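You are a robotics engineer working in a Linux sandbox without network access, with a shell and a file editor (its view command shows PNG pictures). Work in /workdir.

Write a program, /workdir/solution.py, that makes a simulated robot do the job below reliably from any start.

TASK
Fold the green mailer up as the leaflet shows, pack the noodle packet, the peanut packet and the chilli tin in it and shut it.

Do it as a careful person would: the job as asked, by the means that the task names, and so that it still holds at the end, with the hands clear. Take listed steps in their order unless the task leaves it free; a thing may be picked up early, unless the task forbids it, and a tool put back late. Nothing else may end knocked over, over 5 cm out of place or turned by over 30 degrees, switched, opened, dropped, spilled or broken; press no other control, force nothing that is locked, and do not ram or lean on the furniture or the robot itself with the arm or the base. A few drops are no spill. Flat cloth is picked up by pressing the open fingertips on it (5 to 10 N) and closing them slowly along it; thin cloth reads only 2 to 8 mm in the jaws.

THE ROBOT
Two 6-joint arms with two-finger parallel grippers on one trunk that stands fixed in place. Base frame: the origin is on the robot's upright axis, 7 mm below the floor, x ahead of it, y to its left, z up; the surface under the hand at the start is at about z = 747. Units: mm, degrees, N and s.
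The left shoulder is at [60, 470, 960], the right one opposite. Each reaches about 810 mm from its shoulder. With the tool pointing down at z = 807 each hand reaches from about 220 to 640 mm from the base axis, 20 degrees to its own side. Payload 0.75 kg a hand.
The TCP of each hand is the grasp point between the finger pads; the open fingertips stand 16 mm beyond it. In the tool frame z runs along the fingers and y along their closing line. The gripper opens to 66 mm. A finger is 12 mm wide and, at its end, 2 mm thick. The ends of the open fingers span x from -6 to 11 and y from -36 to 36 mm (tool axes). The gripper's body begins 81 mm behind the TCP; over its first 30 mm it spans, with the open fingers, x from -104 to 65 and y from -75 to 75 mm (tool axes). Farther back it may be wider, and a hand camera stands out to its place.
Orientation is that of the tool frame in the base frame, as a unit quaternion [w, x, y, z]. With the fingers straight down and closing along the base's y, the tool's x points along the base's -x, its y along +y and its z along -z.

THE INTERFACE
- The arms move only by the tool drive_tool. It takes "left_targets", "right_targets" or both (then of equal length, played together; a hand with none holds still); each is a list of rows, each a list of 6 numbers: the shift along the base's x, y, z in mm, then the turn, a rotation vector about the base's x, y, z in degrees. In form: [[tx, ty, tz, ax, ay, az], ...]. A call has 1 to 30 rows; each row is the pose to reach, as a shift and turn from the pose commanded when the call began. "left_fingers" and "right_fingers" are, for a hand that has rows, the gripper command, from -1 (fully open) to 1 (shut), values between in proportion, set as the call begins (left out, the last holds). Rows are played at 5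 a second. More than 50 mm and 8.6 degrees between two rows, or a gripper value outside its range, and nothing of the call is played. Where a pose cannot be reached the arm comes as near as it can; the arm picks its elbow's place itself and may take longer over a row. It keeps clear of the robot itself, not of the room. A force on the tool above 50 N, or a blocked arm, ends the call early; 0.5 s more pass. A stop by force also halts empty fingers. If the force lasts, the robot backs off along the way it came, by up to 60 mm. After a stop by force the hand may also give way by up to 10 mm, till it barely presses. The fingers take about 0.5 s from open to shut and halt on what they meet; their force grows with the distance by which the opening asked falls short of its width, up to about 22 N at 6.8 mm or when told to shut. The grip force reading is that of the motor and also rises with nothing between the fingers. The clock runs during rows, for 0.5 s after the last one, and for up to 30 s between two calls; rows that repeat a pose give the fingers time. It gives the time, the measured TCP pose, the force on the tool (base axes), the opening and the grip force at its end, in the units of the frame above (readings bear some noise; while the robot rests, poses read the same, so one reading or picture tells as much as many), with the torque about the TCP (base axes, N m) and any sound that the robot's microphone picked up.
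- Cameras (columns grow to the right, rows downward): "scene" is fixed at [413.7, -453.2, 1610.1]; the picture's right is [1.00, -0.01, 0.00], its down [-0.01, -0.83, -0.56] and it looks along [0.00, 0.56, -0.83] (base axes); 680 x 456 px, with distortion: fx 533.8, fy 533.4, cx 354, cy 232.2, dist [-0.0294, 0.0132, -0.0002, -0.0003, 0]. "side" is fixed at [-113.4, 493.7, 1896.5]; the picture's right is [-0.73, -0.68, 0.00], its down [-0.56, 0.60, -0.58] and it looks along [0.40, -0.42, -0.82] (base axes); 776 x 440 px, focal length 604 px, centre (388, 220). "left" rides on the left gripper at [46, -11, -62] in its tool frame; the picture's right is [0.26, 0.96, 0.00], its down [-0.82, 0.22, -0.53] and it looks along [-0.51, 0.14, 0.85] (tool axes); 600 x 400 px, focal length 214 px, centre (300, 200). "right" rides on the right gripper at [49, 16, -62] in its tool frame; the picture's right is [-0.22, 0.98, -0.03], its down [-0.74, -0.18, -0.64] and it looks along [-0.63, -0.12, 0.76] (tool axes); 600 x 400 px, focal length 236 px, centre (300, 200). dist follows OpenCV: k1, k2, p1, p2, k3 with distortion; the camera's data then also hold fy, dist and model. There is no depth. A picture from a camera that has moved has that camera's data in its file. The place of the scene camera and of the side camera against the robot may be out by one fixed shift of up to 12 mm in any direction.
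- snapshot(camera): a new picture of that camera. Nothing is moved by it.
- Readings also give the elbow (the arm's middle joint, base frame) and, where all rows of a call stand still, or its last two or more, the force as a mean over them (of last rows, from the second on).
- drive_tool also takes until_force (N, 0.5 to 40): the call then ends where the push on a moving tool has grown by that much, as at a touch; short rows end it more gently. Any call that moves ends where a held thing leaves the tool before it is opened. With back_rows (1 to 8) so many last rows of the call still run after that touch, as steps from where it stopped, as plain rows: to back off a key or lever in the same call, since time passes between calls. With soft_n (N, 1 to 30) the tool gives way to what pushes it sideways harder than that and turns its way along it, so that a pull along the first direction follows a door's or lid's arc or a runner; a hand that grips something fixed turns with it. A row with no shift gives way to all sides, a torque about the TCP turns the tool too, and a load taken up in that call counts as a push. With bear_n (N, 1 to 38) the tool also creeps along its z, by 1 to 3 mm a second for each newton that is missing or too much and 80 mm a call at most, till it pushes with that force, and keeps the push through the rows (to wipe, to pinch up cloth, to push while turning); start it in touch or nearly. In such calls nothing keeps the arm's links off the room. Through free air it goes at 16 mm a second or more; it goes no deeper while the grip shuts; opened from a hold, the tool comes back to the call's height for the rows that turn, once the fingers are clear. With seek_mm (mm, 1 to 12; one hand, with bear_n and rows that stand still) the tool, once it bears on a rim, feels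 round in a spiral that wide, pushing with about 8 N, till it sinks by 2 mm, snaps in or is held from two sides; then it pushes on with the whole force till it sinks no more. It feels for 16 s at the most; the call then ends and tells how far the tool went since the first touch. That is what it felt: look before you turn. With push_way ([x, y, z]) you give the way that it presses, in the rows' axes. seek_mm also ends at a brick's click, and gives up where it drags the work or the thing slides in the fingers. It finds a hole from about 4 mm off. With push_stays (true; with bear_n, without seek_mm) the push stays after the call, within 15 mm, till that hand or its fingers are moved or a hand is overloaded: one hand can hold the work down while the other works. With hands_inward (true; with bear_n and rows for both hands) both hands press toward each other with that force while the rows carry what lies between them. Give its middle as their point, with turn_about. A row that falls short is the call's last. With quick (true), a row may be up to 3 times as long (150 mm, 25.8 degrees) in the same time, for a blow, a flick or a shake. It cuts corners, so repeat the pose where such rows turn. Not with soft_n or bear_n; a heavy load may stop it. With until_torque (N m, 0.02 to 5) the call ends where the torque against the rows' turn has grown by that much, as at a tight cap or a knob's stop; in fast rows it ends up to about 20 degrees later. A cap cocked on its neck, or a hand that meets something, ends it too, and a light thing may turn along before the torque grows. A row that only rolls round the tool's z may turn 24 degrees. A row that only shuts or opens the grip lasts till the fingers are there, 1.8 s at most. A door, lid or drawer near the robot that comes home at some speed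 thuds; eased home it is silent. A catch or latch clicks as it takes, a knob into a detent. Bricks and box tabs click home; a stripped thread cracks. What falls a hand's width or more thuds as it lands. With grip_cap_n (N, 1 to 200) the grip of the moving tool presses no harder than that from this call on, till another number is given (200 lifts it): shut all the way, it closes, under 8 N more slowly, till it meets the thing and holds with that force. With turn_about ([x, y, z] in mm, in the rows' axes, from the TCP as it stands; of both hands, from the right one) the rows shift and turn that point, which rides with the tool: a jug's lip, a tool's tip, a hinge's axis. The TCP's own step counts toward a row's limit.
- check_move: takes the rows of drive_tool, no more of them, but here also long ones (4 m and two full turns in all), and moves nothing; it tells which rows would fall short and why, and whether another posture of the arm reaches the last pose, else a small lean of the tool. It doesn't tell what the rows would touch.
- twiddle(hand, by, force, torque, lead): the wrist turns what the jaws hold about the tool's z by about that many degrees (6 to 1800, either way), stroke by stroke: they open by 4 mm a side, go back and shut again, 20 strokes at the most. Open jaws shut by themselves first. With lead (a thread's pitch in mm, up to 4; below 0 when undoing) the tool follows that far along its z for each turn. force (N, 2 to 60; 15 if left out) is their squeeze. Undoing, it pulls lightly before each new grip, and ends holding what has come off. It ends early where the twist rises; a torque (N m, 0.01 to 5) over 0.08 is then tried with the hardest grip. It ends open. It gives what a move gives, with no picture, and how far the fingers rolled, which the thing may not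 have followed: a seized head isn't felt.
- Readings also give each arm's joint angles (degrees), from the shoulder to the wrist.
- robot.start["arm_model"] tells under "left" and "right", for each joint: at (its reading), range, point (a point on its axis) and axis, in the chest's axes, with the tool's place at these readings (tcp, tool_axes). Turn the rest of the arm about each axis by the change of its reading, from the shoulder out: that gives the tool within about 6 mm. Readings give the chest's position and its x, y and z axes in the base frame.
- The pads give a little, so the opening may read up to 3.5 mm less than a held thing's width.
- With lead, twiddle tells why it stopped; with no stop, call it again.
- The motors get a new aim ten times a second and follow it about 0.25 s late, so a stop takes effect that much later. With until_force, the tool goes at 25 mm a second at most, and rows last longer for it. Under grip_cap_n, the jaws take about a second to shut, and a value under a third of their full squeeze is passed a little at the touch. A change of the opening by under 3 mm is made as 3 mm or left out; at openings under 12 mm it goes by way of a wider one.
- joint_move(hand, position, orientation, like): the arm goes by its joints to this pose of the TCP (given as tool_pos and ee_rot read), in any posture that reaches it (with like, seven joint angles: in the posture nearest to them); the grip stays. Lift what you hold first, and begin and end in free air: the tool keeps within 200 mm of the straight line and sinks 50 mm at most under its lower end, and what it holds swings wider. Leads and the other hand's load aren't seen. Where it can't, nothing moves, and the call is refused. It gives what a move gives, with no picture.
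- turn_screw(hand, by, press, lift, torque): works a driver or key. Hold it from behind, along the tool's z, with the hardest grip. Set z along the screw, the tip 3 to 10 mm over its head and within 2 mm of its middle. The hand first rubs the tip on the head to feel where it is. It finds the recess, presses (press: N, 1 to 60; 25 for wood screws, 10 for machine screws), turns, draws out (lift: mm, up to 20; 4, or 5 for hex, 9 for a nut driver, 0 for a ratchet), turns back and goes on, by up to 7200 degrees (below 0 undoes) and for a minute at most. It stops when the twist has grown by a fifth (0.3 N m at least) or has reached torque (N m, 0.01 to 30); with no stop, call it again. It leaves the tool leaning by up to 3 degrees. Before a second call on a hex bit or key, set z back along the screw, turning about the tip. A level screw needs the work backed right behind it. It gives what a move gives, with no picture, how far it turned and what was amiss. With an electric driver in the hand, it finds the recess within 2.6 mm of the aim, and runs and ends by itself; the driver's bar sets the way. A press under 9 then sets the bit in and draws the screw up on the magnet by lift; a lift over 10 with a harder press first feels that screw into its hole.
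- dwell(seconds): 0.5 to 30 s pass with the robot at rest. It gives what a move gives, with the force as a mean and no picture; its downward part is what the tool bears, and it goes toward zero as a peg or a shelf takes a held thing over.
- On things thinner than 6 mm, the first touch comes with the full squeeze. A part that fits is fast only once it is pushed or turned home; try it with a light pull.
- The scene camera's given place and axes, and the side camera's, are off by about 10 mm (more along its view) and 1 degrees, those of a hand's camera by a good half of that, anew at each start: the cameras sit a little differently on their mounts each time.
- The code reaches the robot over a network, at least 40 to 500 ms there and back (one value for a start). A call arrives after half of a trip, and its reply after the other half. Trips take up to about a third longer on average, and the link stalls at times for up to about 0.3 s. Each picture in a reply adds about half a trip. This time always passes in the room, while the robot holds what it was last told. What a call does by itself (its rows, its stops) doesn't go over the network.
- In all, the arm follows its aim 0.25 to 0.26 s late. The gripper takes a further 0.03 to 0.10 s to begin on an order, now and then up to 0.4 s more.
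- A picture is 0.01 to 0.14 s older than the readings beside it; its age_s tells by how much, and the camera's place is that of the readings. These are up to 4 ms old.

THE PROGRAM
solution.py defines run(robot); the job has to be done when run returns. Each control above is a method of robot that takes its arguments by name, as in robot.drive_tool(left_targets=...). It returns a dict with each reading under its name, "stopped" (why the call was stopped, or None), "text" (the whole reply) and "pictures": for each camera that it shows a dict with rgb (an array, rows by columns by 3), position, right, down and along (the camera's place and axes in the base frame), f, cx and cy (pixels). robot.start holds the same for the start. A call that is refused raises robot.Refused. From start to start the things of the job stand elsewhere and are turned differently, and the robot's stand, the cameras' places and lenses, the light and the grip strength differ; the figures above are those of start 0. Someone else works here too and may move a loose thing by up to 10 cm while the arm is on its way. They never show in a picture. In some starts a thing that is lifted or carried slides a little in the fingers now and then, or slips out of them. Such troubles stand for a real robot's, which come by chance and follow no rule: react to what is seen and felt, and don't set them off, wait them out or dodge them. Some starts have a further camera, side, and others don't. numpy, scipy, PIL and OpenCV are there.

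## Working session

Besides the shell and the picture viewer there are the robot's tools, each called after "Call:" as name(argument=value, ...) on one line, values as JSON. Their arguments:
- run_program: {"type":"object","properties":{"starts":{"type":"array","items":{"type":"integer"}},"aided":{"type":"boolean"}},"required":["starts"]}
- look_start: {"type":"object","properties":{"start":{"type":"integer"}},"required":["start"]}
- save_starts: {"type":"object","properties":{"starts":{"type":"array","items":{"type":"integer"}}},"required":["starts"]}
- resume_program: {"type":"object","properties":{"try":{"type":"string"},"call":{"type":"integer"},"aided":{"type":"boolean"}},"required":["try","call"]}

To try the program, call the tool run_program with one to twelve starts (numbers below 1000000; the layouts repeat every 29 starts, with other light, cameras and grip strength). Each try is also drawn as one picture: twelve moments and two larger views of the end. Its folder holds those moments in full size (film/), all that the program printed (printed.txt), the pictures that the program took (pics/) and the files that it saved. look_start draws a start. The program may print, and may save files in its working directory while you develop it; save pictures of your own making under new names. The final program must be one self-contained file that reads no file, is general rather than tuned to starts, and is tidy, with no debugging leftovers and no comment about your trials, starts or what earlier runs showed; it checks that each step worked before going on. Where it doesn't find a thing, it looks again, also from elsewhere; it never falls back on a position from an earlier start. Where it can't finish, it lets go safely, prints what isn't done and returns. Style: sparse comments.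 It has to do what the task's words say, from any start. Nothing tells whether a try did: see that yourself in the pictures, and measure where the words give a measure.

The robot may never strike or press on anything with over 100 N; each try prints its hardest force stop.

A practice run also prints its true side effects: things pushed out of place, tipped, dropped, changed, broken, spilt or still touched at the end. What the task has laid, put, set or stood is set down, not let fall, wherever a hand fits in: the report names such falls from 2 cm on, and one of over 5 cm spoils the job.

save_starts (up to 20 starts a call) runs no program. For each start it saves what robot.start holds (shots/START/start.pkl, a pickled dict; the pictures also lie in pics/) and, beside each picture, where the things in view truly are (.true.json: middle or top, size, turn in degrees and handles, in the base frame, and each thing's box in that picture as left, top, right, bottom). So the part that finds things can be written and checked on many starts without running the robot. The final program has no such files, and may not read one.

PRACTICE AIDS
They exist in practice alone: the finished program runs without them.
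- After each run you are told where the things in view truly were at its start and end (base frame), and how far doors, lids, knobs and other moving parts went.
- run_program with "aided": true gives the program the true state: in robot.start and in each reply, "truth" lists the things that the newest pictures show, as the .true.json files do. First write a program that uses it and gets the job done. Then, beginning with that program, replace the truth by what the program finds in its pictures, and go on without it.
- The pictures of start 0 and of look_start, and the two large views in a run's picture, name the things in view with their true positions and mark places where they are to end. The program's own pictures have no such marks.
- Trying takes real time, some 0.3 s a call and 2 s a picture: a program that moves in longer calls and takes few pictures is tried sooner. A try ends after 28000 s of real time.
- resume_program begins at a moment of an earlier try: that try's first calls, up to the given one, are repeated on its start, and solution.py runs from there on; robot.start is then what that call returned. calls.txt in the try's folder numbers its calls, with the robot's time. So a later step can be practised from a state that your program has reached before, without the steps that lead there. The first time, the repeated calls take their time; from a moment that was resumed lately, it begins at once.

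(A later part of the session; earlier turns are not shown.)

```bash
cd /workdir && cat src/6_job.py
```

```text
# ---------------------------------------------------------------- the job

ROOM = 14


def apart(a, b):
    return norm((a - b) * [1, 1, 0, 2.5])


def placed(points, places):
    return points @ rot(Z, -places[..., 3]) + places[..., None, :3]


def sketches(tasks):
    """For each hand and its moves: the hand, a few poses and the jaws' opening."""
    return [(side, key_poses(moves), 54 if moves[0].width is None else moves[0].width) for side, moves in tasks]


class Job(Cell):
    """One hand always holds the mailer while the other folds."""

    holder = None
    force = 0
    push = np.zeros(6)
    keep_clear = []

    def act(self, side, move):
        """Plays one move, while a hand that presses the blank down leans against its push."""
        arm, other = self.arms[side], self.arms[OTHER[side]]
        poses, hold = [arm.aim()], other.aim()
        for pose in move.poses:
            pose = self.mailer.to_base(pose)
            poses += between(poses[-1], pose, min(move.step, 12 / max(0.1, unit(poses[-1].p - pose.p)[2])), 7)
        paths = {side: arm.follow(poses[1:])}
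        if self.holder == other.side and other.width > 25:
            shares = [(-0.5 * pose.push[:3] * [1, 1, 0], pose.p - hold.p) for pose in poses[1:]]
            paths[other.side] = [(other.q_aim, self.push + np.r_[f, np.cross(lever, f) * Z]) for f, lever in shares]
        self.play(paths, {} if move.width is None else {side: move.width}, move.cap)
        if arm.width < move.least:
            raise Stuck("the fingers lost their hold")
        if norm(arm.pose().p - poses[-1].p) > move.slack:
            raise Stuck(f"the {side} hand was held off its way")

    def give_way(self, side, points, sizes=0):
        """Parks an idle arm that is near the points."""
        middles, radii = self.arms[side].balls(self.arms[side].q)
        if self.holder != side and (np.min(norm(points[..., None, :] - middles) - radii, -1) - sizes).min() < 12:
            self.park(side)

    def approach(self, side, moves, later=()):
        """Goes to where the moves begin, with the wrist in the posture that suits them and what comes later."""
        arm = self.arms[side]
        (_, room), (q, ahead) = (arm.ease(*self.mailer.to_base(key_poses(k))[:2]) for k in (moves, [*moves, *later]))
        q = q[np.argmax(np.minimum(room, 12) + np.minimum(ahead, 22) / 2 - norm(q[:, 0] - arm.q) / 100)]
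        self.give_way(OTHER[side], *arm.balls(q))
        self.travel(side, q[0])

    def perform(self, side, moves, later=()):
        self.approach(side, moves, later)
        if not self.holder or not self.arms[self.holder].push.any():
            self.renew_hold()
            self.look()
        self.play_all(side, moves)

    def renew_hold(self):
        if self.holder:
            self.bear(self.holder, self.force)
            self.push = self.arms[self.holder].push

    def grip(self, side):
        """Where a hand is on the mailer, turned as it was told to."""
        return self.mailer.from_base(Pose(self.arms[side].pose().p, self.arms[side].aim().R))

    def shift(self, side, ways, width=None, down=0):
        """Moves a hand from where it is, without turning it."""
        p, R, _ = self.grip(side)
        self.act(side, Move([touch(p + way, R, 0, -k * Z) for way, k in zip(ways, np.resize(down, len(ways)))], width))

    def bear(self, side, force):
        """Presses a hand down in stages and short of the force stop, which counts the joints' friction in."""
        arm, now = self.arms[side], -self.arms[side].push[2]
        goal = min(force * 0.8 ** arm.overloads, now + 15, max(10, now + 39 - arm.felt))
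        self.shift(side, np.zeros((4, 3)), down=np.linspace(now, goal, 5)[1:])
        if now + 15 == goal < force:
            self.bear(side, force)

    def let_go(self, side):
        self.bear(side, 0)
        self.arms[side].overloads = 0
        if self.arms[side].pinches():
            self.act(side, release(side, self.grip(side)))
        else:
            self.shift(side, [25 * Z])
        if self.holder == side:
            self.holder = None

    def hold(self, side, moves, force):
        """Takes hold of the mailer, and only then frees the other hand."""
        def miss():
            return norm((self.grip(side).p - moves[-1].poses[-1].p) * [1, 1, 2])

        if moves and (self.holder != side or miss() > 10):
            if self.holder == side:
                self.let_go(side)
            self.perform(side, moves, [Move(tip_up(side, moves[-1].poses[-1]))] * (moves[-1].width == 0))
        elif self.holder == side and self.force == force:
            return
        self.bear(side, force)
        if self.holder == OTHER[side]:
            self.let_go(self.holder)
        self.holder, self.force, self.push = side, force, self.arms[side].push
        self.look()
        if moves and miss() > 14:
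            raise Stuck(f"the {side} hand has no good hold")

    def strain(self, places, side, keys, width):
        """By place of the mailer, how much a hand lacks of room to its limits, to things and to the table's edge."""
        arm = self.arms[side]
        q, room = arm.ease(placed(keys.p, places), rot(Z, places[..., 3:]) @ keys.R)
        middles, radii = arm.balls(q[0], width)
        distances = [block.distance(middles) for block in self.blocks.values()]
        distances.append(PLATFORM.distance(arm.balls(q[0] - arm.offset, width)[0]))  # as the robot itself reckons
        gaps = [room.max(0)] + [(distance - radii).min((-1, -2)) for distance in distances]
        over = np.where(middles[..., 2] < self.mailer["z"] + 10, self.overhang(middles), 0).max((-1, -2))
        return np.sum(np.clip([*(ROOM - np.array(gaps)), over], 0, None) ** 4, 0)

    def card_gap(self, places):
        edges = placed(self.mailer.local().cloud()[-len(EDGE_POINT) // 2::2], places)
        blocks = [*self.blocks.values(), self.blocks["board"]._replace(half=self.blocks["board"].half + 25 * Z)]
        gaps = [block.distance(edges) for block in blocks] + [norm(edges[..., :2] - p) - 65 for p in self.keep_clear]
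        return np.min(gaps, (0, -1))

    def hardship(self, places, tasks):
        over = self.overhang(placed(PANELS["base"].outline, places)).max(-1)
        own = np.sum(np.clip([over, 2 * (9 - self.card_gap(places))], 0, None) ** 4, 0)
        return np.sqrt(own + sum(self.strain(places, *task) for task in tasks)) / 10

    def least_hardship(self, tasks):
        return self.hardship(self.best_place(tasks), tasks)

    def best_place(self, tasks, later=()):
        """The place for the mailer that leaves the hands most room."""
        now = self.mailer.state[:4]

        def cost(places):
            total = self.hardship(places, tasks) + apart(places, now) / 150
            if self.pinched():
                p, R, _ = self.grip(self.holder)
                way, keys = np.linspace(now, places, 5)[1:], Pose(np.array([p, p - 45 * R[:, 2]]), np.array([R, R]))
                total += np.sqrt(self.strain(way, self.holder, keys, 9)).max(0) / 25
                total += 3 * (min(5, self.card_gap(now)) - self.card_gap(np.linspace(now, places, 8)[1:-1]).min(0)).clip(0)
            return total + sum(np.minimum(self.strain(places, *task) ** 0.25, 30) for task in later) / 6

        return breed(cost, now, [80, 80, 0, 30], self.rng)

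    def pushes(self):
        """Ways of a fingertip against the free edges that lie on the table, and where they take the mailer."""
        local = self.mailer.local()
        (R, t), card = local.frames(), local.cloud()
        points, tree = turned(R[EDGE_PANEL], EDGE_POINT) + t[EDGE_PANEL], cKDTree(card * [1, 1, 0.3])
        free = (points[:, 2] < 1) & (tree.query(points + 16 * EDGE_OUT)[0] > 14)
        for along in (-16, 16):
            free &= tree.query(points + along * EDGE_ALONG - 3 * EDGE_OUT)[0] < 6.5
        points, inward = points[free][::2], -EDGE_OUT[free][::2]
        middle = card.mean(0) * [1, 1, 0]
        spin = np.cross(points - middle, inward) / np.mean(norm(card[card[:, 2] < 1] - middle) ** 2)
        pace = 4 / norm(inward + np.cross(spin, points - middle))[:, None]
        places = [np.tile(self.mailer.state[:4], (len(points), 1))]
        for _ in range(30):
            shift = turned(rot(Z, places[-1][:, 3]), inward - np.cross(spin, middle))
            places.append(places[-1] + np.c_[shift, np.degrees(spin[:, 2])] * pace)
        return points, inward, np.stack(places, 1)

    def nudge(self, place):
        """Pushes the mailer toward a place with the shut fingertips; False if no push brings it nearer."""
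        points, inward, places = self.pushes()
        gaps = self.card_gap(places)
        cost = apart(places, place) + 3 * np.maximum.accumulate((np.minimum(gaps[:, :1], 6) - gaps).clip(0), 1)
        gauges = {side: self.gauge(side) for side in SIGN}
        for i, k in zip(*np.unravel_index(np.argsort(cost, None), cost.shape)):
            if cost[i, k] > cost[i, 0] * 0.95 - 1:
                return False
            stage, gap, up = np.array([(0, 15, 70), (0, 15, 0), *[(n, 4, 0) for n in (*range(0, k, 4), k, k)],
                                       (k, 15, 3), (k, 15, 70)]).T
            turns = rot(Z, places[i, stage, 3])
            way = turned(turns, points[i] - np.outer(gap, inward[i]) + np.outer(up, Z)) + places[i, stage, :3]
            for side in sorted(SIGN, key=lambda s: -SIGN[s] * (points[i, 1] - 60)):
                outward = atan2(*(way[0] - self.arms[side].chain.shoulder)[1::-1]) - self.mailer["yaw"]
                R = np.array([turns @ ori(outward, *angles) for angles in product((0, -20, 20, 36, -36), (0, 90, -90))])
                q, room = self.arms[side].ease(way, R)
                for wrist, n in np.argwhere(room > 6):
                    if any(map(self.arms[side].digs, q[wrist, n, 1:], unit(np.diff(way[1:-3], axis=0)))):
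                        continue
                    gap = gauges[side](q[wrist, n], 0)[1]
                    if gap[..., 3:].min() > 4 and gap[:3, :, 2].min() > 10 and self.overhang(way).max() < 0:
                        if gap[..., 1].min() < 100 or self.arms[OTHER[side]].pose().p[2] < place[2] + 150:
                            self.park(OTHER[side])
                        self.travel(side, q[wrist, n, 0])
                        forces = (1.5 * turns @ inward[i] - 3.5 * Z) * (up == 0)[:, None]
                        poses = [self.mailer.from_base(touch(*pose, 0, f)) for *pose, f in zip(way, R[n], forces)]
                        self.act(side, Move(poses[:1] * 3 + poses, 0, step=18))
                        self.mailer.state[:4] = places[i, k]
                        return True

    def carry(self, place, sides):
        """Slides the mailer to a place by the wall that a hand pinches; the other hand may ride along."""
        now = self.mailer.state[:4]
        way = np.array([now, *np.linspace(now, place, int(apart(place, now) / 14) + 2)])
        grips = {side: touch(*self.grip(side)[:2], 0, -Z) for side in sides}
        paths = {side: self.arms[side].follow([Mailer(k).to_base(grip) for k in way]) for side, grip in grips.items()}
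        if len(sides) == 1:
            self.give_way(OTHER[self.holder], placed(self.mailer.local().cloud(), way))
            self.give_way(OTHER[self.holder], *self.arms[self.holder].balls(np.array(paths[self.holder])[:, 0]))
        self.play(paths)
        self.mailer.state[:4] = place
        self.renew_hold()

    def pinched(self):
        return self.holder and self.arms[self.holder].pinches()

    def handle(self):
        """How the right hand can pinch the mailer as it is now, if at all."""
        mailer = self.mailer
        if mailer["right top"] > 70:
            return mailer["lid"] < 20 and pinch_wall("right")
        if mailer["back"] > 8:
            return mailer["back"] > 34 and pinch_lid(mailer["back"])
        return mailer["right wing"] > 14 and pinch_wing(mailer["right wing"])

    def make_room(self, *tasks, later=(), both=False):
        """Moves the mailer to where the hands can do the tasks, and if possible the later ones too."""
        tasks, later, now, handle = sketches(tasks), sketches(later), self.mailer.state[:4], self.handle()
        if self.hardship(now, tasks) < 4:
            return
        if not self.pinched() and handle and self.strain(now, "right", key_poses(handle), 44) < 12 ** 4:
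            if self.hardship(now, tasks) < self.least_hardship(tasks) + 3:
                return
            self.hold("right", handle, 1)
        place = self.best_place(tasks, later)
        for count in range(12):
            if self.hardship(now, tasks) < self.hardship(place, tasks) + 3 + count or apart(now, place) < 5 + count:
                return
            if self.pinched():
                self.carry(place, SIGN if both else [self.holder])
            else:
                if self.holder:
                    self.let_go(self.holder)
                if not self.nudge(place):
                    return
            self.look()

    def back_off(self, side):
        """Frees a hand after a mishap, and renews the other's hold."""
        with suppress(Stuck):
            self.shift(side, [-45 * self.grip(side).R[:, 2] + 10 * Z], 66)
        if self.holder == side:
            self.holder = None
        with suppress(Stuck):
            self.renew_hold()

    def clear_hands(self):
        for side in sorted(SIGN, key=lambda s: s == self.holder):
            with suppress(Stuck):
                if self.arms[side].pose().p[2] < self.mailer["z"] + 150:
                    self.let_go(side)
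            with suppress(Stuck):
                self.park(side)

    def review(self, side, *creases):
        """Looks at the creases with one hand drawn back or, if that is not enough, with both out of the way."""
        try:
            self.step_back(side)
            self.look(*creases)
        except Stuck:
            self.clear_hands()
            self.step_back(OTHER[side])
            self.look(*creases)

    def crease(self, fold, later=()):
        """Repeats a fold till its crease stays folded."""
        name, side, moves, hold, expected, enough = fold
        for _ in range(6):
            most = max(self.mailer[name], expected) + 8
            try:
                if self.holder != hold.side and hold.moves(self.mailer)[-1].width == 0:
                    self.make_room(hold.task(self.mailer))
                    self.hold(*hold.task(self.mailer), hold.force)
                self.make_room(*fold.tasks(self.mailer), later=later)
                self.hold(*hold.task(self.mailer), hold.force)
                self.perform(side, moves(self.mailer))
                self.mailer[name] = expected
                self.mailer["lid"] *= name != "tuck"
            except Stuck as mishap:
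                print(f"folding the {name}: {mishap}")
                self.back_off(side)
            self.review(side, name)
            self.mailer[name] = min(self.mailer[name], most)
            if (self.mailer[name] - enough) * (expected - enough) >= 0:
                return
        raise Stuck(f"the {name} does not stay folded")

    def creases(self, folds, ahead=()):
        for i, fold in enumerate(folds):
            mailer, later = Mailer(self.mailer.state), []
            for before, coming in zip([*folds, *ahead][i:i + 3], [*folds, *ahead][i + 1:]):
                mailer[before.name] = before.expected
                later += coming.tasks(mailer)
            self.crease(fold, later)

    def play_all(self, side, moves):
        for move in moves:
            self.act(side, move)

    def scoop(self, side, later):
        """Gets a finger under a flat side while the holding hand tips the mailer."""
        beside, under = under_side(side)
        self.perform(side, [beside], later)
        tipped = tip_up(self.holder, self.grip(self.holder))
        self.act(self.holder, Move(tipped))
        try:
            self.act(side, under)
        finally:
            self.act(self.holder, Move(tipped[::-1]))
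            self.renew_hold()
        self.mailer[side + " outer"] = 28
        self.look(side + " outer")
        if self.mailer[side + " outer"] < 12:
            raise Stuck("the side does not lie on the finger")

    def roll_side(self, side):
        """Rolls a side wall over the ears and pinches it shut."""
        mailer, other = self.mailer, OTHER[side]
        bent = mailer[side + " top"] + mailer[side + " inner"] > 50
        lift = raise_bent_side(side) if bent else under_side(side) + raise_side(side)
        finish = finish_roll(side) + seat_tabs(side)
        if self.holder == other and side == "left" and (self.grip(other).p[0] < 5.5 or abs(mailer["back"] - 86) > 4):
            self.let_go(other)
            self.look()
        if side == "left" or self.holder != other:
            hold = HOLD_EARS if side == "left" else HOLD_LEFT
            self.hold(*hold.task(mailer), hold.force)
        tipping = (other, [Move(tip_up(other, self.grip(other)), 9)])
        ahead = finish
        if self.least_hardship(sketches([(side, lift + finish), tipping])) > 10:
            # The mailer can come nearer to this arm only once the side is off the table.
            ahead = [Move([Pose(pose.p + 90 * SIGN[side] * V, pose.R) for pose in move.poses]) for move in finish]
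        self.make_room((side, lift + ahead), tipping)
        if bent:
            self.perform(side, lift, ahead)
        else:
            self.scoop(side, lift + ahead)
            self.play_all(side, raise_side(side))
        mailer.fold(side, {"outer": 90, "top": 67, "inner": 12, "back ear": 90, "front ear": 90})
        self.make_room((side, finish), (other, [Move([self.grip(other)], 9)]), both=True)
        self.play_all(side, finish_roll(side))
        for _ in range(3):
            if self.arms[side].width > 12:
                self.play_all(side, squeeze_side(side))
        if self.arms[side].width > 12:
            raise Stuck("the wall does not close")
        mailer.fold(side, {"top": 81, "inner": 99})
        mailer["back"] = mailer["front"] = 86 if side == "left" else 89

    def seat(self, side):
        for move in seat_tabs(side):
            if self.clicks < 2:
                self.act(side, move)
        self.bear(side, 0)
        self.shift(side, [0 * Z] * 2, 26)
        self.look()
        if self.clicks < 2:
            self.play_all(side, press_top(side))
        if self.clicks < 2:
            raise Stuck("the tabs did not click")
        self.play_all(side, regrip(side))

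    def lock(self, side):
        self.clicks = 0
        for _ in range(4):
            try:
                if side == FLAT_WING.side and FLAT_WING.enough < self.mailer[FLAT_WING.name] < 40:
                    self.crease(FLAT_WING)
                self.roll_side(side)
                self.seat(side)
                self.hold(side, None, 12)
            except Stuck as mishap:
                print(f"locking the {side} side: {mishap}")
                self.back_off(side)
            if self.clicks >= 2:
                return
            self.mailer.fold(side, {part: 0.61 * max(0, self.mailer[f"{side} {part}"] - 15) for part in ("outer", "top", "inner")})
            self.clear_hands()
            self.review(side, side + " outer", side + " top", side + " inner", side + " wing")
        raise Stuck(f"the {side} side does not lock")

    def best_grasp(self, good, block):
        """The grasp with room for arm and fingers that leans most nearly as the hand will in the mailer."""
        arm, gauge, berth = self.arms["left"], self.gauge("left"), BERTHS[good.name]
        ease, last = np.array([9, 20, 7, 9, 2.5]), arm.postures(*self.mailer.to_base(berth)[:2])

        def grasp(turn, lean, tilt, along, across):
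            frame = block.R @ rot(Z, turn)
            offset = np.stack([along, across, np.abs(tilt) / 6 - 2], -1)
            return Pose(block.middle + turned(frame, offset), frame @ rot(X, tilt) @ ori(0, lean, 0))

        def cost(x):
            p, R, _ = pose = grasp(*x.T)
            q, room = arm.ease(np.stack([p, p + 75 * Z, poised(pose)], 1), np.stack([R] * 3, 1))
            lack = np.c_[10 - room.max(0), 6 - gauge(q[0], 2 * block.half[1] + 14)[1][..., 1:].min((1, 2))]
            off = np.c_[((x[:, 0] + 90) % 180 - 90) * (good is not TIN), x[:, 1:] - level[1:]]
            swing = norm(q[room.argmax(0), range(len(x)), :1] - last).min(1)
            return norm(lack.clip(0) / 2.5) ** 2 + norm(off / ease) ** 2 + swing / 150

        level = np.array([0, -np.degrees(np.arcsin(berth.R[2, 0])), 0, 0, 0])
        spread = np.r_[60, ease[1:]] if good is TIN else ease
        found = np.array([breed(cost, level + [turn, 0, 0, 0, 0], spread, self.rng) for turn in (0, 180)])
        return grasp(*found[cost(found).argmin()])

    def fetch(self, good):
        """Takes a good, after a last look from just above it, and sets it down in the mailer."""
        arm, planned = self.arms["left"], self.blocks.pop(good.name)
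        grasp, width = self.best_grasp(good, planned), 2 * planned.half[1]
        self.approach("left", pick_up(self.mailer.from_base(grasp), width))
        self.spot(self.view("left"), good, planned.middle, norm(planned.half) + 16, 0.42)
        seen = self.blocks.pop(good.name, None)
        if not seen or norm(seen.middle - planned.middle) > 14 or abs(seen.R[:, 0] @ planned.R[:, 1]) > sin(9):
            raise Stuck("it is no longer where it was")
        grasp = Pose(grasp.p + seen.middle - planned.middle, grasp.R)
        self.play_all("left", pick_up(self.mailer.from_base(grasp), width))
        held, arm.carried = arm.width, np.array([(TIP[0] + k * (planned.half[0] - 20), 0, TIP[2], 26) for k in (-1, 1)])
        try:
            self.perform("left", set_down(BERTHS[good.name], held))
        except Stuck:
            if abs(arm.width - held) < 4:
                put_back = set_down(self.mailer.from_base(grasp), held)
                self.approach("left", put_back)
                self.play_all("left", put_back)
            raise
        finally:
            arm.carried = arm.carried[:0]

    def stow(self, goods):
        """Gets the first of the goods into the mailer, also after it was moved or has slipped."""
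        good = goods[0]
        for attempt in range(6):
            self.shift("left", [0 * Z], 66)
            self.seek([good], goods)
            self.look()
            if attempt and self.mailer.holds(self.blocks[good.name].middle):
                return self.blocks.pop(good.name)
            try:
                return self.fetch(good)
            except Stuck as mishap:
                print(f"packing the {good.name}: {mishap}")
                self.shift("left", [0 * Z, 0 * Z, 60 * Z], max(self.arms["left"].width + 10, 30))
        raise Stuck(f"the {good.name} does not get into the mailer")

    def pack(self):
        self.keep_clear = [self.blocks[good.name].middle[:2] for good in GOODS]
        with suppress(Stuck):
            self.make_room(*[("left", set_down(berth)) for berth in BERTHS.values()], HOLD_RIGHT.task(self.mailer))
        self.keep_clear = []
        self.let_go("right")
        self.park("right")
        for k in range(len(GOODS)):
            self.stow(GOODS[k:])

    def tucked_in(self):
        return self.mailer.local().holds(on_tuck(self.mailer["lid"], self.mailer["tuck"], [-6, 0, 45])[0])

    def shut(self):
        """Shuts the lid till it is felt to be level with the rim and seen to stay down."""
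        mailer = self.mailer
        for _ in range(4):
            level = False
            for _ in range(2):
                if not self.tucked_in() and (mailer["lid"] > 13 or mailer["tuck"] < 45):
                    self.crease(FLAPS[1]._replace(hold=HOLD_RIM if mailer["lid"] > 20 else HOLD_LEFT))
            try:
                self.make_room(("right", shut_lid(0, 59)), HOLD_RIM.task(mailer))
                self.hold(*HOLD_RIM.task(mailer), HOLD_RIM.force)
                self.perform("right", press_lid() if self.tucked_in() else shut_lid(mailer["lid"], mailer["tuck"]))
                level = abs(self.grip("right").p[2] - WALL) < 7
                mailer["lid"] = mailer["tuck"] = 90
                self.shift("right", [10 * Z, 100 * Z])
            except Stuck as mishap:
                print(f"shutting the lid: {mishap}")
                self.back_off("right")
            self.review("right", "lid", "tuck")
            if level and mailer["lid"] > 76 and self.tucked_in():
                return
        raise Stuck("the lid does not stay shut")

    def steps(self):
        return [("finding the things", self.calibrate),
                ("raising the back wall", lambda: self.creases(WALLS[:3], WALLS[3:] + EARS)),
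                ("raising the front wall", lambda: self.creases(WALLS[3:], EARS)),
                ("folding the ears in", lambda: self.creases(EARS)),
                ("locking the left side", lambda: self.lock("left")),
                ("locking the right side", lambda: self.lock("right")),
                ("packing the goods", self.pack),
                ("folding the lid's flaps", lambda: self.creases(FLAPS)),
                ("shutting the lid", self.shut)]


def run(robot):
    job = Job(robot)
    steps = job.steps()
    try:
        while steps:
            steps[0][1]()
            steps.pop(0)
    except Stuck as reason:
        print(f"Stopped: {reason}. Not done: {', '.join(name for name, _ in steps)}.")
    if job.mailer:
        job.clear_hands()
```

```bash
cd /workdir && cat src/2_model.py && cat tools/build.py && cat tools/ed.py && ls dev tools && cat dev/tail.py 2>/dev/null | head -150
```

```text
# ---------------------------------------------------------------- the mailer and the room

CARD = 3.2
HALF_U, HALF_V, WALL, LID = 56.5, 93.3, 63.0, 109.2
PLATFORM_X, PLATFORM_Z = 183, 839
LEAFLET_LEAN = 28
TABLE, BOARD, THICK, CLUTTER = 741, 8.5, 17.5, 30
Panel = namedtuple("Panel", "parent pivot way outline")


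def dieline():
    """Each panel with a point on its crease, the way it lies from there and its outline on the flat blank."""
    def across(half):
        return half + [(u, -v) for u, v in half[::-1]]

    panels = {
        "base": (None, 0, U, across([(-56.5, 93.3), (56.5, 93.3)])),
        "front": ("base", 56.5, -U, across([(-56.5, 90.5), (-119.4, 90.5), (-119.4, 11), (-111.6, 8), (-108.6, 2)])),
        "back": ("base", 56.5, U, across([(56.5, 90.5), (119.5, 90.5)])),
        "lid": ("back", 119.5, U, across([(119.5, 83), (229.7, 83)])),
        "tuck": ("lid", 228.7, U, across([(228.7, 77.4), (266, 77.4), (276.5, 74.2), (283, 67.7), (286.3, 58)])),
    }
    ear = [(59.5, 90), (58, 138), (61, 142.1), (101.3, 142.4), (115.9, 117), (117.4, 90)]
    wing = [(122, 82), (124, 93), (132.2, 106.8), (146.6, 121.3), (168.3, 136.1), (203.8, 136.1), (223, 82)]
    for side, s in SIGN.items():
        for name, parent, crease, outline in (
                ("outer", "base", 93.3, [(-58, 93.3), (-58, 157), (58, 157), (58, 93.3)]),
                ("top", side + " outer", 156.3, [(-53.6, 156.3), (-53.6, 163.2), (53.6, 163.2), (53.6, 156.3)]),
                ("inner", side + " top", 163.2, [(-53.6, 163.2), (-50.7, 224.6), (50.7, 224.6), (53.6, 163.2)]),
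                ("front ear", "front", 90, [(-u, v) for u, v in ear]),
                ("back ear", "back", 90, ear),
                ("wing", "lid", 82, wing)):
            panels[f"{side} {name}"] = (parent, crease, s * V, [(u, s * v) for u, v in outline])
    return {name: Panel(parent, crease * way, way, np.c_[outline, np.zeros(len(outline))])
            for name, (parent, crease, way, outline) in panels.items()}


PANELS = dieline()
STATE = ["x", "y", "z", "yaw"] + list(PANELS)[1:]


def lineage(name):
    return [name] + lineage(PANELS[name].parent) if name else STATE[:4]


def edge_samples():
    """Points along the panels' edges: the panel's number, the place, the edge's direction and its outward normal."""
    rows = []
    for i, panel in enumerate(PANELS.values()):
        ends = np.roll(panel.outline, -1, 0)
        up = unit(np.cross(panel.outline, ends).sum(0))
        for a, b in zip(panel.outline, ends):
            n = max(1, int(norm(b - a) / 5))
            rows += [np.r_[i, a + (b - a) * (k + 0.5) / n, unit(b - a), np.cross(unit(b - a), up)] for k in range(n)]
    rows = np.array(rows)
    return rows[:, 0].astype(int), rows[:, 1:4], rows[:, 4:7], rows[:, 7:]


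def face_samples():
    rows = []
    for i, panel in enumerate(PANELS.values()):
        outline = panel.outline[:, :2].astype(np.float32)
        grid = product(*(np.arange(a + 5, b, 10.0) for a, b in zip(outline.min(0), outline.max(0))))
        rows += [(i, u, v, 0) for u, v in grid if cv2.pointPolygonTest(outline, (float(u), float(v)), False) > 0]
    rows = np.array(rows)
    return np.r_[rows[:, 0].astype(int), EDGE_PANEL[::2]], np.r_[rows[:, 1:], EDGE_POINT[::2]]


EDGE_PANEL, EDGE_POINT, EDGE_ALONG, EDGE_OUT = edge_samples()
FACE_PANEL, FACE_POINT = face_samples()
MOVED_BY = np.array([[key in lineage(name) for key in STATE] for name in PANELS])


def twist(axis, point):
    """The motion of one degree about a line."""
    return np.radians(np.concatenate([axis, np.cross(point, axis)], -1))


def slide(way):
    return np.concatenate([0 * way, way], -1)


class Mailer:
    """Where the mailer is and how far each crease is folded."""

    def __init__(self, state):
        self.state = np.r_[state, np.zeros(len(STATE) - len(state))]

    def __getitem__(self, key):
        return self.state[STATE.index(key)]

    def __setitem__(self, key, value):
        self.state[STATE.index(key)] = value

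    def fold(self, side, angles):
        for name, angle in angles.items():
            self[f"{side} {name}"] = angle

    def local(self):
        return Mailer(np.r_[0, 0, 0, 0, self.state[4:]])

    def to_base(self, pose):
        R = rot(Z, self["yaw"])
        return Pose(pose.p @ R.T + self.state[:3], R @ pose.R, np.r_[R @ pose.push[:3], R @ pose.push[3:]])

    def from_base(self, pose):
        R = rot(Z, -self["yaw"])
        return Pose(R @ (pose.p - self.state[:3]), R @ pose.R, np.r_[R @ pose.push[:3], R @ pose.push[3:]])

    def holds(self, points):
        return (np.abs((points - self.state[:3]) @ rot(Z, self["yaw"])) < [HALF_U, HALF_V, WALL]).all(-1)

    def frames(self):
        """For each panel the turn and shift that take the flat blank to the base frame."""
        frames = {"base": (rot(Z, self["yaw"]), self.state[:3])}
        for name, angle in zip(STATE[4:], self.state[4:]):
            parent, pivot, way, _ = PANELS[name]
            R, t = frames[parent]
            folded = R @ rot((way[1], -way[0], 0), angle)
            frames[name] = (folded, t + (R - folded) @ pivot)
        return [np.array(part) for part in zip(*frames.values())]

    def twists(self):
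        """How each entry of the state moves the panels that hang on it."""
        R, t = self.frames()
        pivots, ways = (np.array([panel[k] for panel in PANELS.values()]) for k in (1, 2))
        creases = twist(turned(R, np.cross(ways, Z)), turned(R, pivots) + t)
        return np.vstack([slide(np.eye(3)), twist(Z, self.state[:3]), creases[1:]])

    def cloud(self):
        R, t = self.frames()
        return turned(R[FACE_PANEL], FACE_POINT) + t[FACE_PANEL]


class Block(namedtuple("Block", "middle R half")):
    def distance(self, points):
        out = np.abs((points - self.middle) @ self.R) - self.half
        return norm(np.maximum(out, 0)) + np.minimum(out.max(-1), 0)


PLATFORM = Block(np.array([PLATFORM_X - 300, 0, PLATFORM_Z - 30]), np.eye(3), np.array([300, 700, 30]))
MAST = Block(np.array([-100, 0, 1300]), np.eye(3), np.array([190, 150, 500]))
SPACE = Block(np.array([330, 0, 900]), np.eye(3), np.array([530, 680, 550]))
import glob,sys
parts=[open(f).read().rstrip('\n') for f in sorted(glob.glob('/workdir/src/[0-9]*.py'))]
code='\n\n\n'.join(parts)+'\n'
open('/workdir/dev/prog.py','w').write(code)
if len(sys.argv)>1:
    tail='' if sys.argv[1]=='final' else '\n\n'+'\n'.join(sys.argv[2:])+'\n'+open('/workdir/dev/tail.py').read()
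    open('/workdir/solution.py','w').write(code+tail)
F=dict(A='src/1_arms.py',O='src/2_model.py',S='src/3_sight.py',M='src/4_moves.py',C='src/5_cell.py',J='src/6_job.py',T='dev/tail.py')
def sub(f,a,b,n=1):
    f='/workdir/'+F.get(f,f);s=open(f).read();assert s.count(a)>=1,(f,a);assert n!=1 or s.count(a)==1,('many',a);open(f,'w').write(s.replace(a,b))
def cut(f,a,b,new):
    """replace from a up to (not including) b"""
    f='/workdir/'+F.get(f,f);s=open(f).read();i=s.index(a);k=s.index(b,i+1) if b else len(s);open(f,'w').write(s[:i]+new+s[k:])
dev:
__pycache__
exp.py
fold.py
geo.py
kin.py
lab.py
lib0.py
motion.py
prog.py
shut_ok.py
steps.py
t.py
tail.py
vis.py

tools:
board.py
build.py
bundle0.py
calib1.py
calib2.py
call.py
dry.py
ed.py
first.py
grip.py
layouts.py
leaf0.py
log.py
lookbench.py
looks.py
low.py
map.py
mock.py
montage.py
raw.py
rect.py
sag.py
seat.py
series.py
spot.py
st.py
stiff.py
stiff2.py
sweep.py
tab.py
tops.py
views.py
zoom.py
import glob as _glob, pickle as _pickle, time as _time, traceback as _tb, sys as _sys
np.set_printoptions(precision=0, suppress=True, linewidth=200)
_NAMES = {'front wall': 'front', 'back wall': 'back', 'lid': 'lid', 'tuck flap': 'tuck'}
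for _a in SIGN:
    for _k, _v in {'outer wall': 'outer', 'wall top': 'top', 'inner wall': 'inner', 'front ear': 'front ear', 'back ear': 'back ear', 'lid wing': 'wing'}.items():
        _NAMES[_a + ' ' + _k] = _a + ' ' + _v
_short = lambda k: k.replace('left ', 'L').replace('right ', 'R').replace('front ear', 'fe').replace('back ear', 'be')
_i = lambda v: ','.join('%.0f' % x for x in np.ravel(v)).replace('-0,', '0,')
_log = open('log.txt', 'w', buffering=1)
_print = print
def print(*a):
    _print(str(a[0])[:150]); _log.write('PRINT ' + str(a[0]) + '\n')
def _pack(o):
    if isinstance(o, Block): return ('Block', tuple(o))
    if isinstance(o, Pose): return ('Pose', tuple(o))
    if isinstance(o, Mailer): return ('Mailer', o.state.copy())
    if isinstance(o, dict): return ('dict', {k: _pack(v) for k, v in o.items()})
    return ('', _pickle.loads(_pickle.dumps(o)))
def _unpack(t):
    k, v = t
    return Block(*v) if k == 'Block' else Pose(*v) if k == 'Pose' else Mailer(v) if k == 'Mailer' else {a: _unpack(b) for a, b in v.items()} if k == 'dict' else v
class Dev(Job):
    n0 = 0; t = 0; M = None; bias = np.zeros(4)
    def __init__(s, robot):
        s.A = {}; s.shown = {}; s.things = {}; s.saved = []
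        super().__init__(robot); s.truth(robot.start)
    def n(s): return s.robot._n - 1 + s.n0
    def truth(s, r):
        s.t = r.get('time_s', s.t)
        for t in r.get('truth') or []:
            if t['name'] == 'green mailer': s.M = np.r_[t['centre'], (t['yaw'] + 270) % 360 - 180, t['tilt']]
            elif t['name'][13:] in _NAMES and 'now' in t: s.A[_NAMES[t['name'][13:]]] = t['now']
            elif 'mailer' not in t['name']: s.things[t['name'][:6]] = np.r_[t['centre'], t.get('yaw', 0), t.get('tilt', 0)]
    def news(s):
        o = ''
        for k, v in [('M', s.M), *s.A.items(), *[t for t in s.things.items() if len(t[0]) < 7 and (s.M is None or norm(t[1][:2] - s.M[:2]) > 60 or len(s.arms['left'].carried))]]:
            if v is not None and np.abs(v - s.shown.get(k, 0)).max() >= 2: s.shown[k] = v; o += f' {_short(k)}={_i(v)}'
        return o
    def say(s, text):
        _log.write(f'#{s.n()} {s.t:.0f}s {text}{s.news()}\n')
        if s.mailer and text[0] not in '!?':
            with open('spots.pkl', 'ab') as f: _pickle.dump((s.n(), s.dump()), f)
    def peek(s):
        for c in s.cameras: s.view(c)
        s.say('PEEK ' + ' '.join(f'{_short(k)}:{s.A[k]:.0f}' for k in ('front', 'back', 'left top', 'right top') if k in s.A))
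    def take(s, r):
        s.truth(r); super().take(r)
        if r.get('heard') or r.get('stopped'): s.say(f"! {r.get('heard') or ''} {r.get('stopped') or ''}")
        odd = [l for l in r['text'].split('\n') if not re.match(r'(left_|right_|time_s|chest|truth|heard|stops so far|\w+ joints allow|$)', l)]
        if odd and not r.get('stopped'): s.say('? ' + ' / '.join(odd)[:400])
        return r
    def snapshot(s, name):
        r = s.robot.snapshot(camera=name); s.truth(r); v = r['pictures'][name]
        if globals().get('KEEP', 1):
            d = dict(r['pictures'][name]); d['rgb'] = cv2.imencode('.png', np.asarray(d['rgb'], np.uint8))[1]
            with open('views.pkl', 'ab') as f:
                _pickle.dump(dict(n=s.n(), name=name, data=d, q={h: a.q for h, a in s.arms.items()}, w={h: a.width for h, a in s.arms.items()}, fix={k: c.fix.copy() for k, c in s.cameras.items()}, cast=s.cameras[name].cast,
                                  state=s.mailer and s.mailer.state.copy(), M=s.M, A=dict(s.A), things=dict(s.things)), f)
        return v
    def hand(s, h):
        a = s.arms[h]; p = s.mailer.from_base(a.pose()).p; R = rot(Z, -s.mailer['yaw'])
        return f"{h[0]}({_i(p)}) e({_i(p - s.mailer.from_base(a.aim()).p)}) L({_i(R @ a.load())}) w{a.width:.0f}" + (f" F{a.felt:.0f}" if a.felt > 30 else "")
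    def res(s, k=""):
        s.view("scene"); s.say(f"RES {k} " + " ".join("%.1f" % s.A.get(n, 0) for n in ("front", "back", "left outer", "left top", "left inner")))
    def play(s, *a, **k):
        if _sys.exc_info()[0] is s.robot.Refused: s.n0 -= 1; s.say('! refused')
        return super().play(*a, **k)
    def act(s, side, move):
        try: return super().act(side, move)
        finally: s.say('  ' + s.hand(side))
    def travel(s, side, goal, *a, **k):
        n = s.n(); super().travel(side, goal, *a, **k); s.say(f'  go{s.n() - n} ' + s.hand(side))
    def look(s, *c, **k):
        b = s.mailer.state[:4].copy(); r = super().look(*c, **k); m = s.mailer.state[:4]
        s.say(f"look ({_i(m)}) d({_i(m - b)})" + (f" err({_i(m - s.M[:4] - s.bias)})" if s.M is not None else '') + ''.join(f" {_short(k)}:{s.mailer[k]:.0f}/{s.A.get(k, np.nan):.0f}" for k in c + tuple(k for k in ('front', 'back') if k not in c and abs(s.mailer[k] - s.A.get(k, np.nan)) > 2.5))); return r
    def crease(s, fold, *a, **k): s.say(f'CREASE {fold.name}'); return super().crease(fold, *a, **k)
    def best_place(s, *a, **k):
        r = super().best_place(*a, **k); r is None or s.say(f'PLACE ({_i(r)})'); return r
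    def spot(s, view, good, *a):
        global find_good
        f = find_good; got = []; find_good = lambda *k: got.append(f(*k)) or got[0]
        try: super().spot(view, good, *a)
        finally: find_good = f
        b, score = got[0]; t = s.things.get(good.name[:6])
        s.say(f"spot {good.name[:6]} ({_i(b.middle)}) {score:.2f}" + ('' if t is None else f" err({_i(b.middle - t[:3] - s.bias[:3])},{(atan2(b.R[1, 0], b.R[0, 0]) - t[3] + 90) % 180 - 90:.0f})"))
    def calibrate(s):
        super().calibrate()
        if s.M is not None: s.bias = s.mailer.state[:4] - s.M[:4]
        s.say('CAL bias ' + ' '.join('%.1f' % x for x in s.bias) + ''.join(f"\n   {k} " + ' '.join('%.1f' % x for x in c.fix[0 if c.arm else 6:]) for k, c in s.cameras.items()))
    def dump(s):
        own = {k: _pack(v) for k, v in s.__dict__.items() if k not in ('robot', 'arms', 'cameras', 'saved', 'n0', 'first')}
        return own, {h: {k: _pack(v) for k, v in a.__dict__.items() if k not in ('chain', 'offset')} for h, a in s.arms.items()}, {k: {a: _pack(b) for a, b in c.__dict__.items() if a != 'arm'} for k, c in s.cameras.items()}
    def load(s, d):
        s.__dict__.update({k: _unpack(v) for k, v in d[0].items()})
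        for h, a in s.arms.items(): a.__dict__.update({k: _unpack(v) for k, v in d[1][h].items()})
        for k, c in s.cameras.items():
            c.fix[:] = d[2][k]['fix'][1]; c.__dict__.update({a: _unpack(b) for a, b in d[2][k].items() if a != 'fix'})
        for v in s.first.values(): v.place()
def run(robot):
    t0 = _time.time(); marks = {}; first = 0; resume = globals().get('RESUME')
    if resume:
        start, marks = _pickle.load(open(_glob.glob(f'/workdir/runs/{resume[0]}{"" if "_" in resume[0] else "_*"}/marks.pkl')[0], 'rb'))
        now, robot.start, first = robot.start, start, resume[1]
    job = Dev(robot)
    if resume:
        if len(resume) > 2:
            with open(_glob.glob(f'/workdir/runs/{resume[0]}{"" if "_" in resume[0] else "_*"}/spots.pkl')[0], 'rb') as f:
                while f.peek(1):
                    spot = _pickle.load(f)
                    if spot[0] == resume[2]: marks[first] = spot
        job.load(marks[first][1]); job.n0 = marks[first][0] - job.n()
        if not isinstance(job.table, tuple): job.table = (np.array([-900, 900]), np.full(2, job.table[:, 0].min() - 5))
        if 'push' not in job.__dict__ and job.holder: job.push = job.arms[job.holder].push
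        marks = {k: v for k, v in marks.items() if k <= first}
    try:
        for i, (name, step) in list(enumerate(job.steps()))[first:globals().get('LAST', 99) + 1]:
            marks[i] = job.n(), job.dump(); _pickle.dump((robot.start, marks), open('marks.pkl', 'wb'))
            job.say(f'STEP {i} {name}'); globals().get('TRY', lambda j: step())(job)
            if 'TRY' in globals(): break
        marks[i + 1] = job.n(), job.dump(); _pickle.dump((robot.start, marks), open('marks.pkl', 'wb'))
    except Stuck as e: print(f'STUCK step {i}: {e}')
    except Exception: _log.write(_tb.format_exc()); _print(_tb.format_exc()[-500:])
    if 'LAST' not in globals() and 'TRY' not in globals():
        try: job.clear_hands()
        except Exception: _log.write(_tb.format_exc())
    print(f"marks {' '.join(f'{k}:{v[0]}' for k, v in marks.items())} sim {job.t:.0f} real {_time.time() - t0:.0f}")
```

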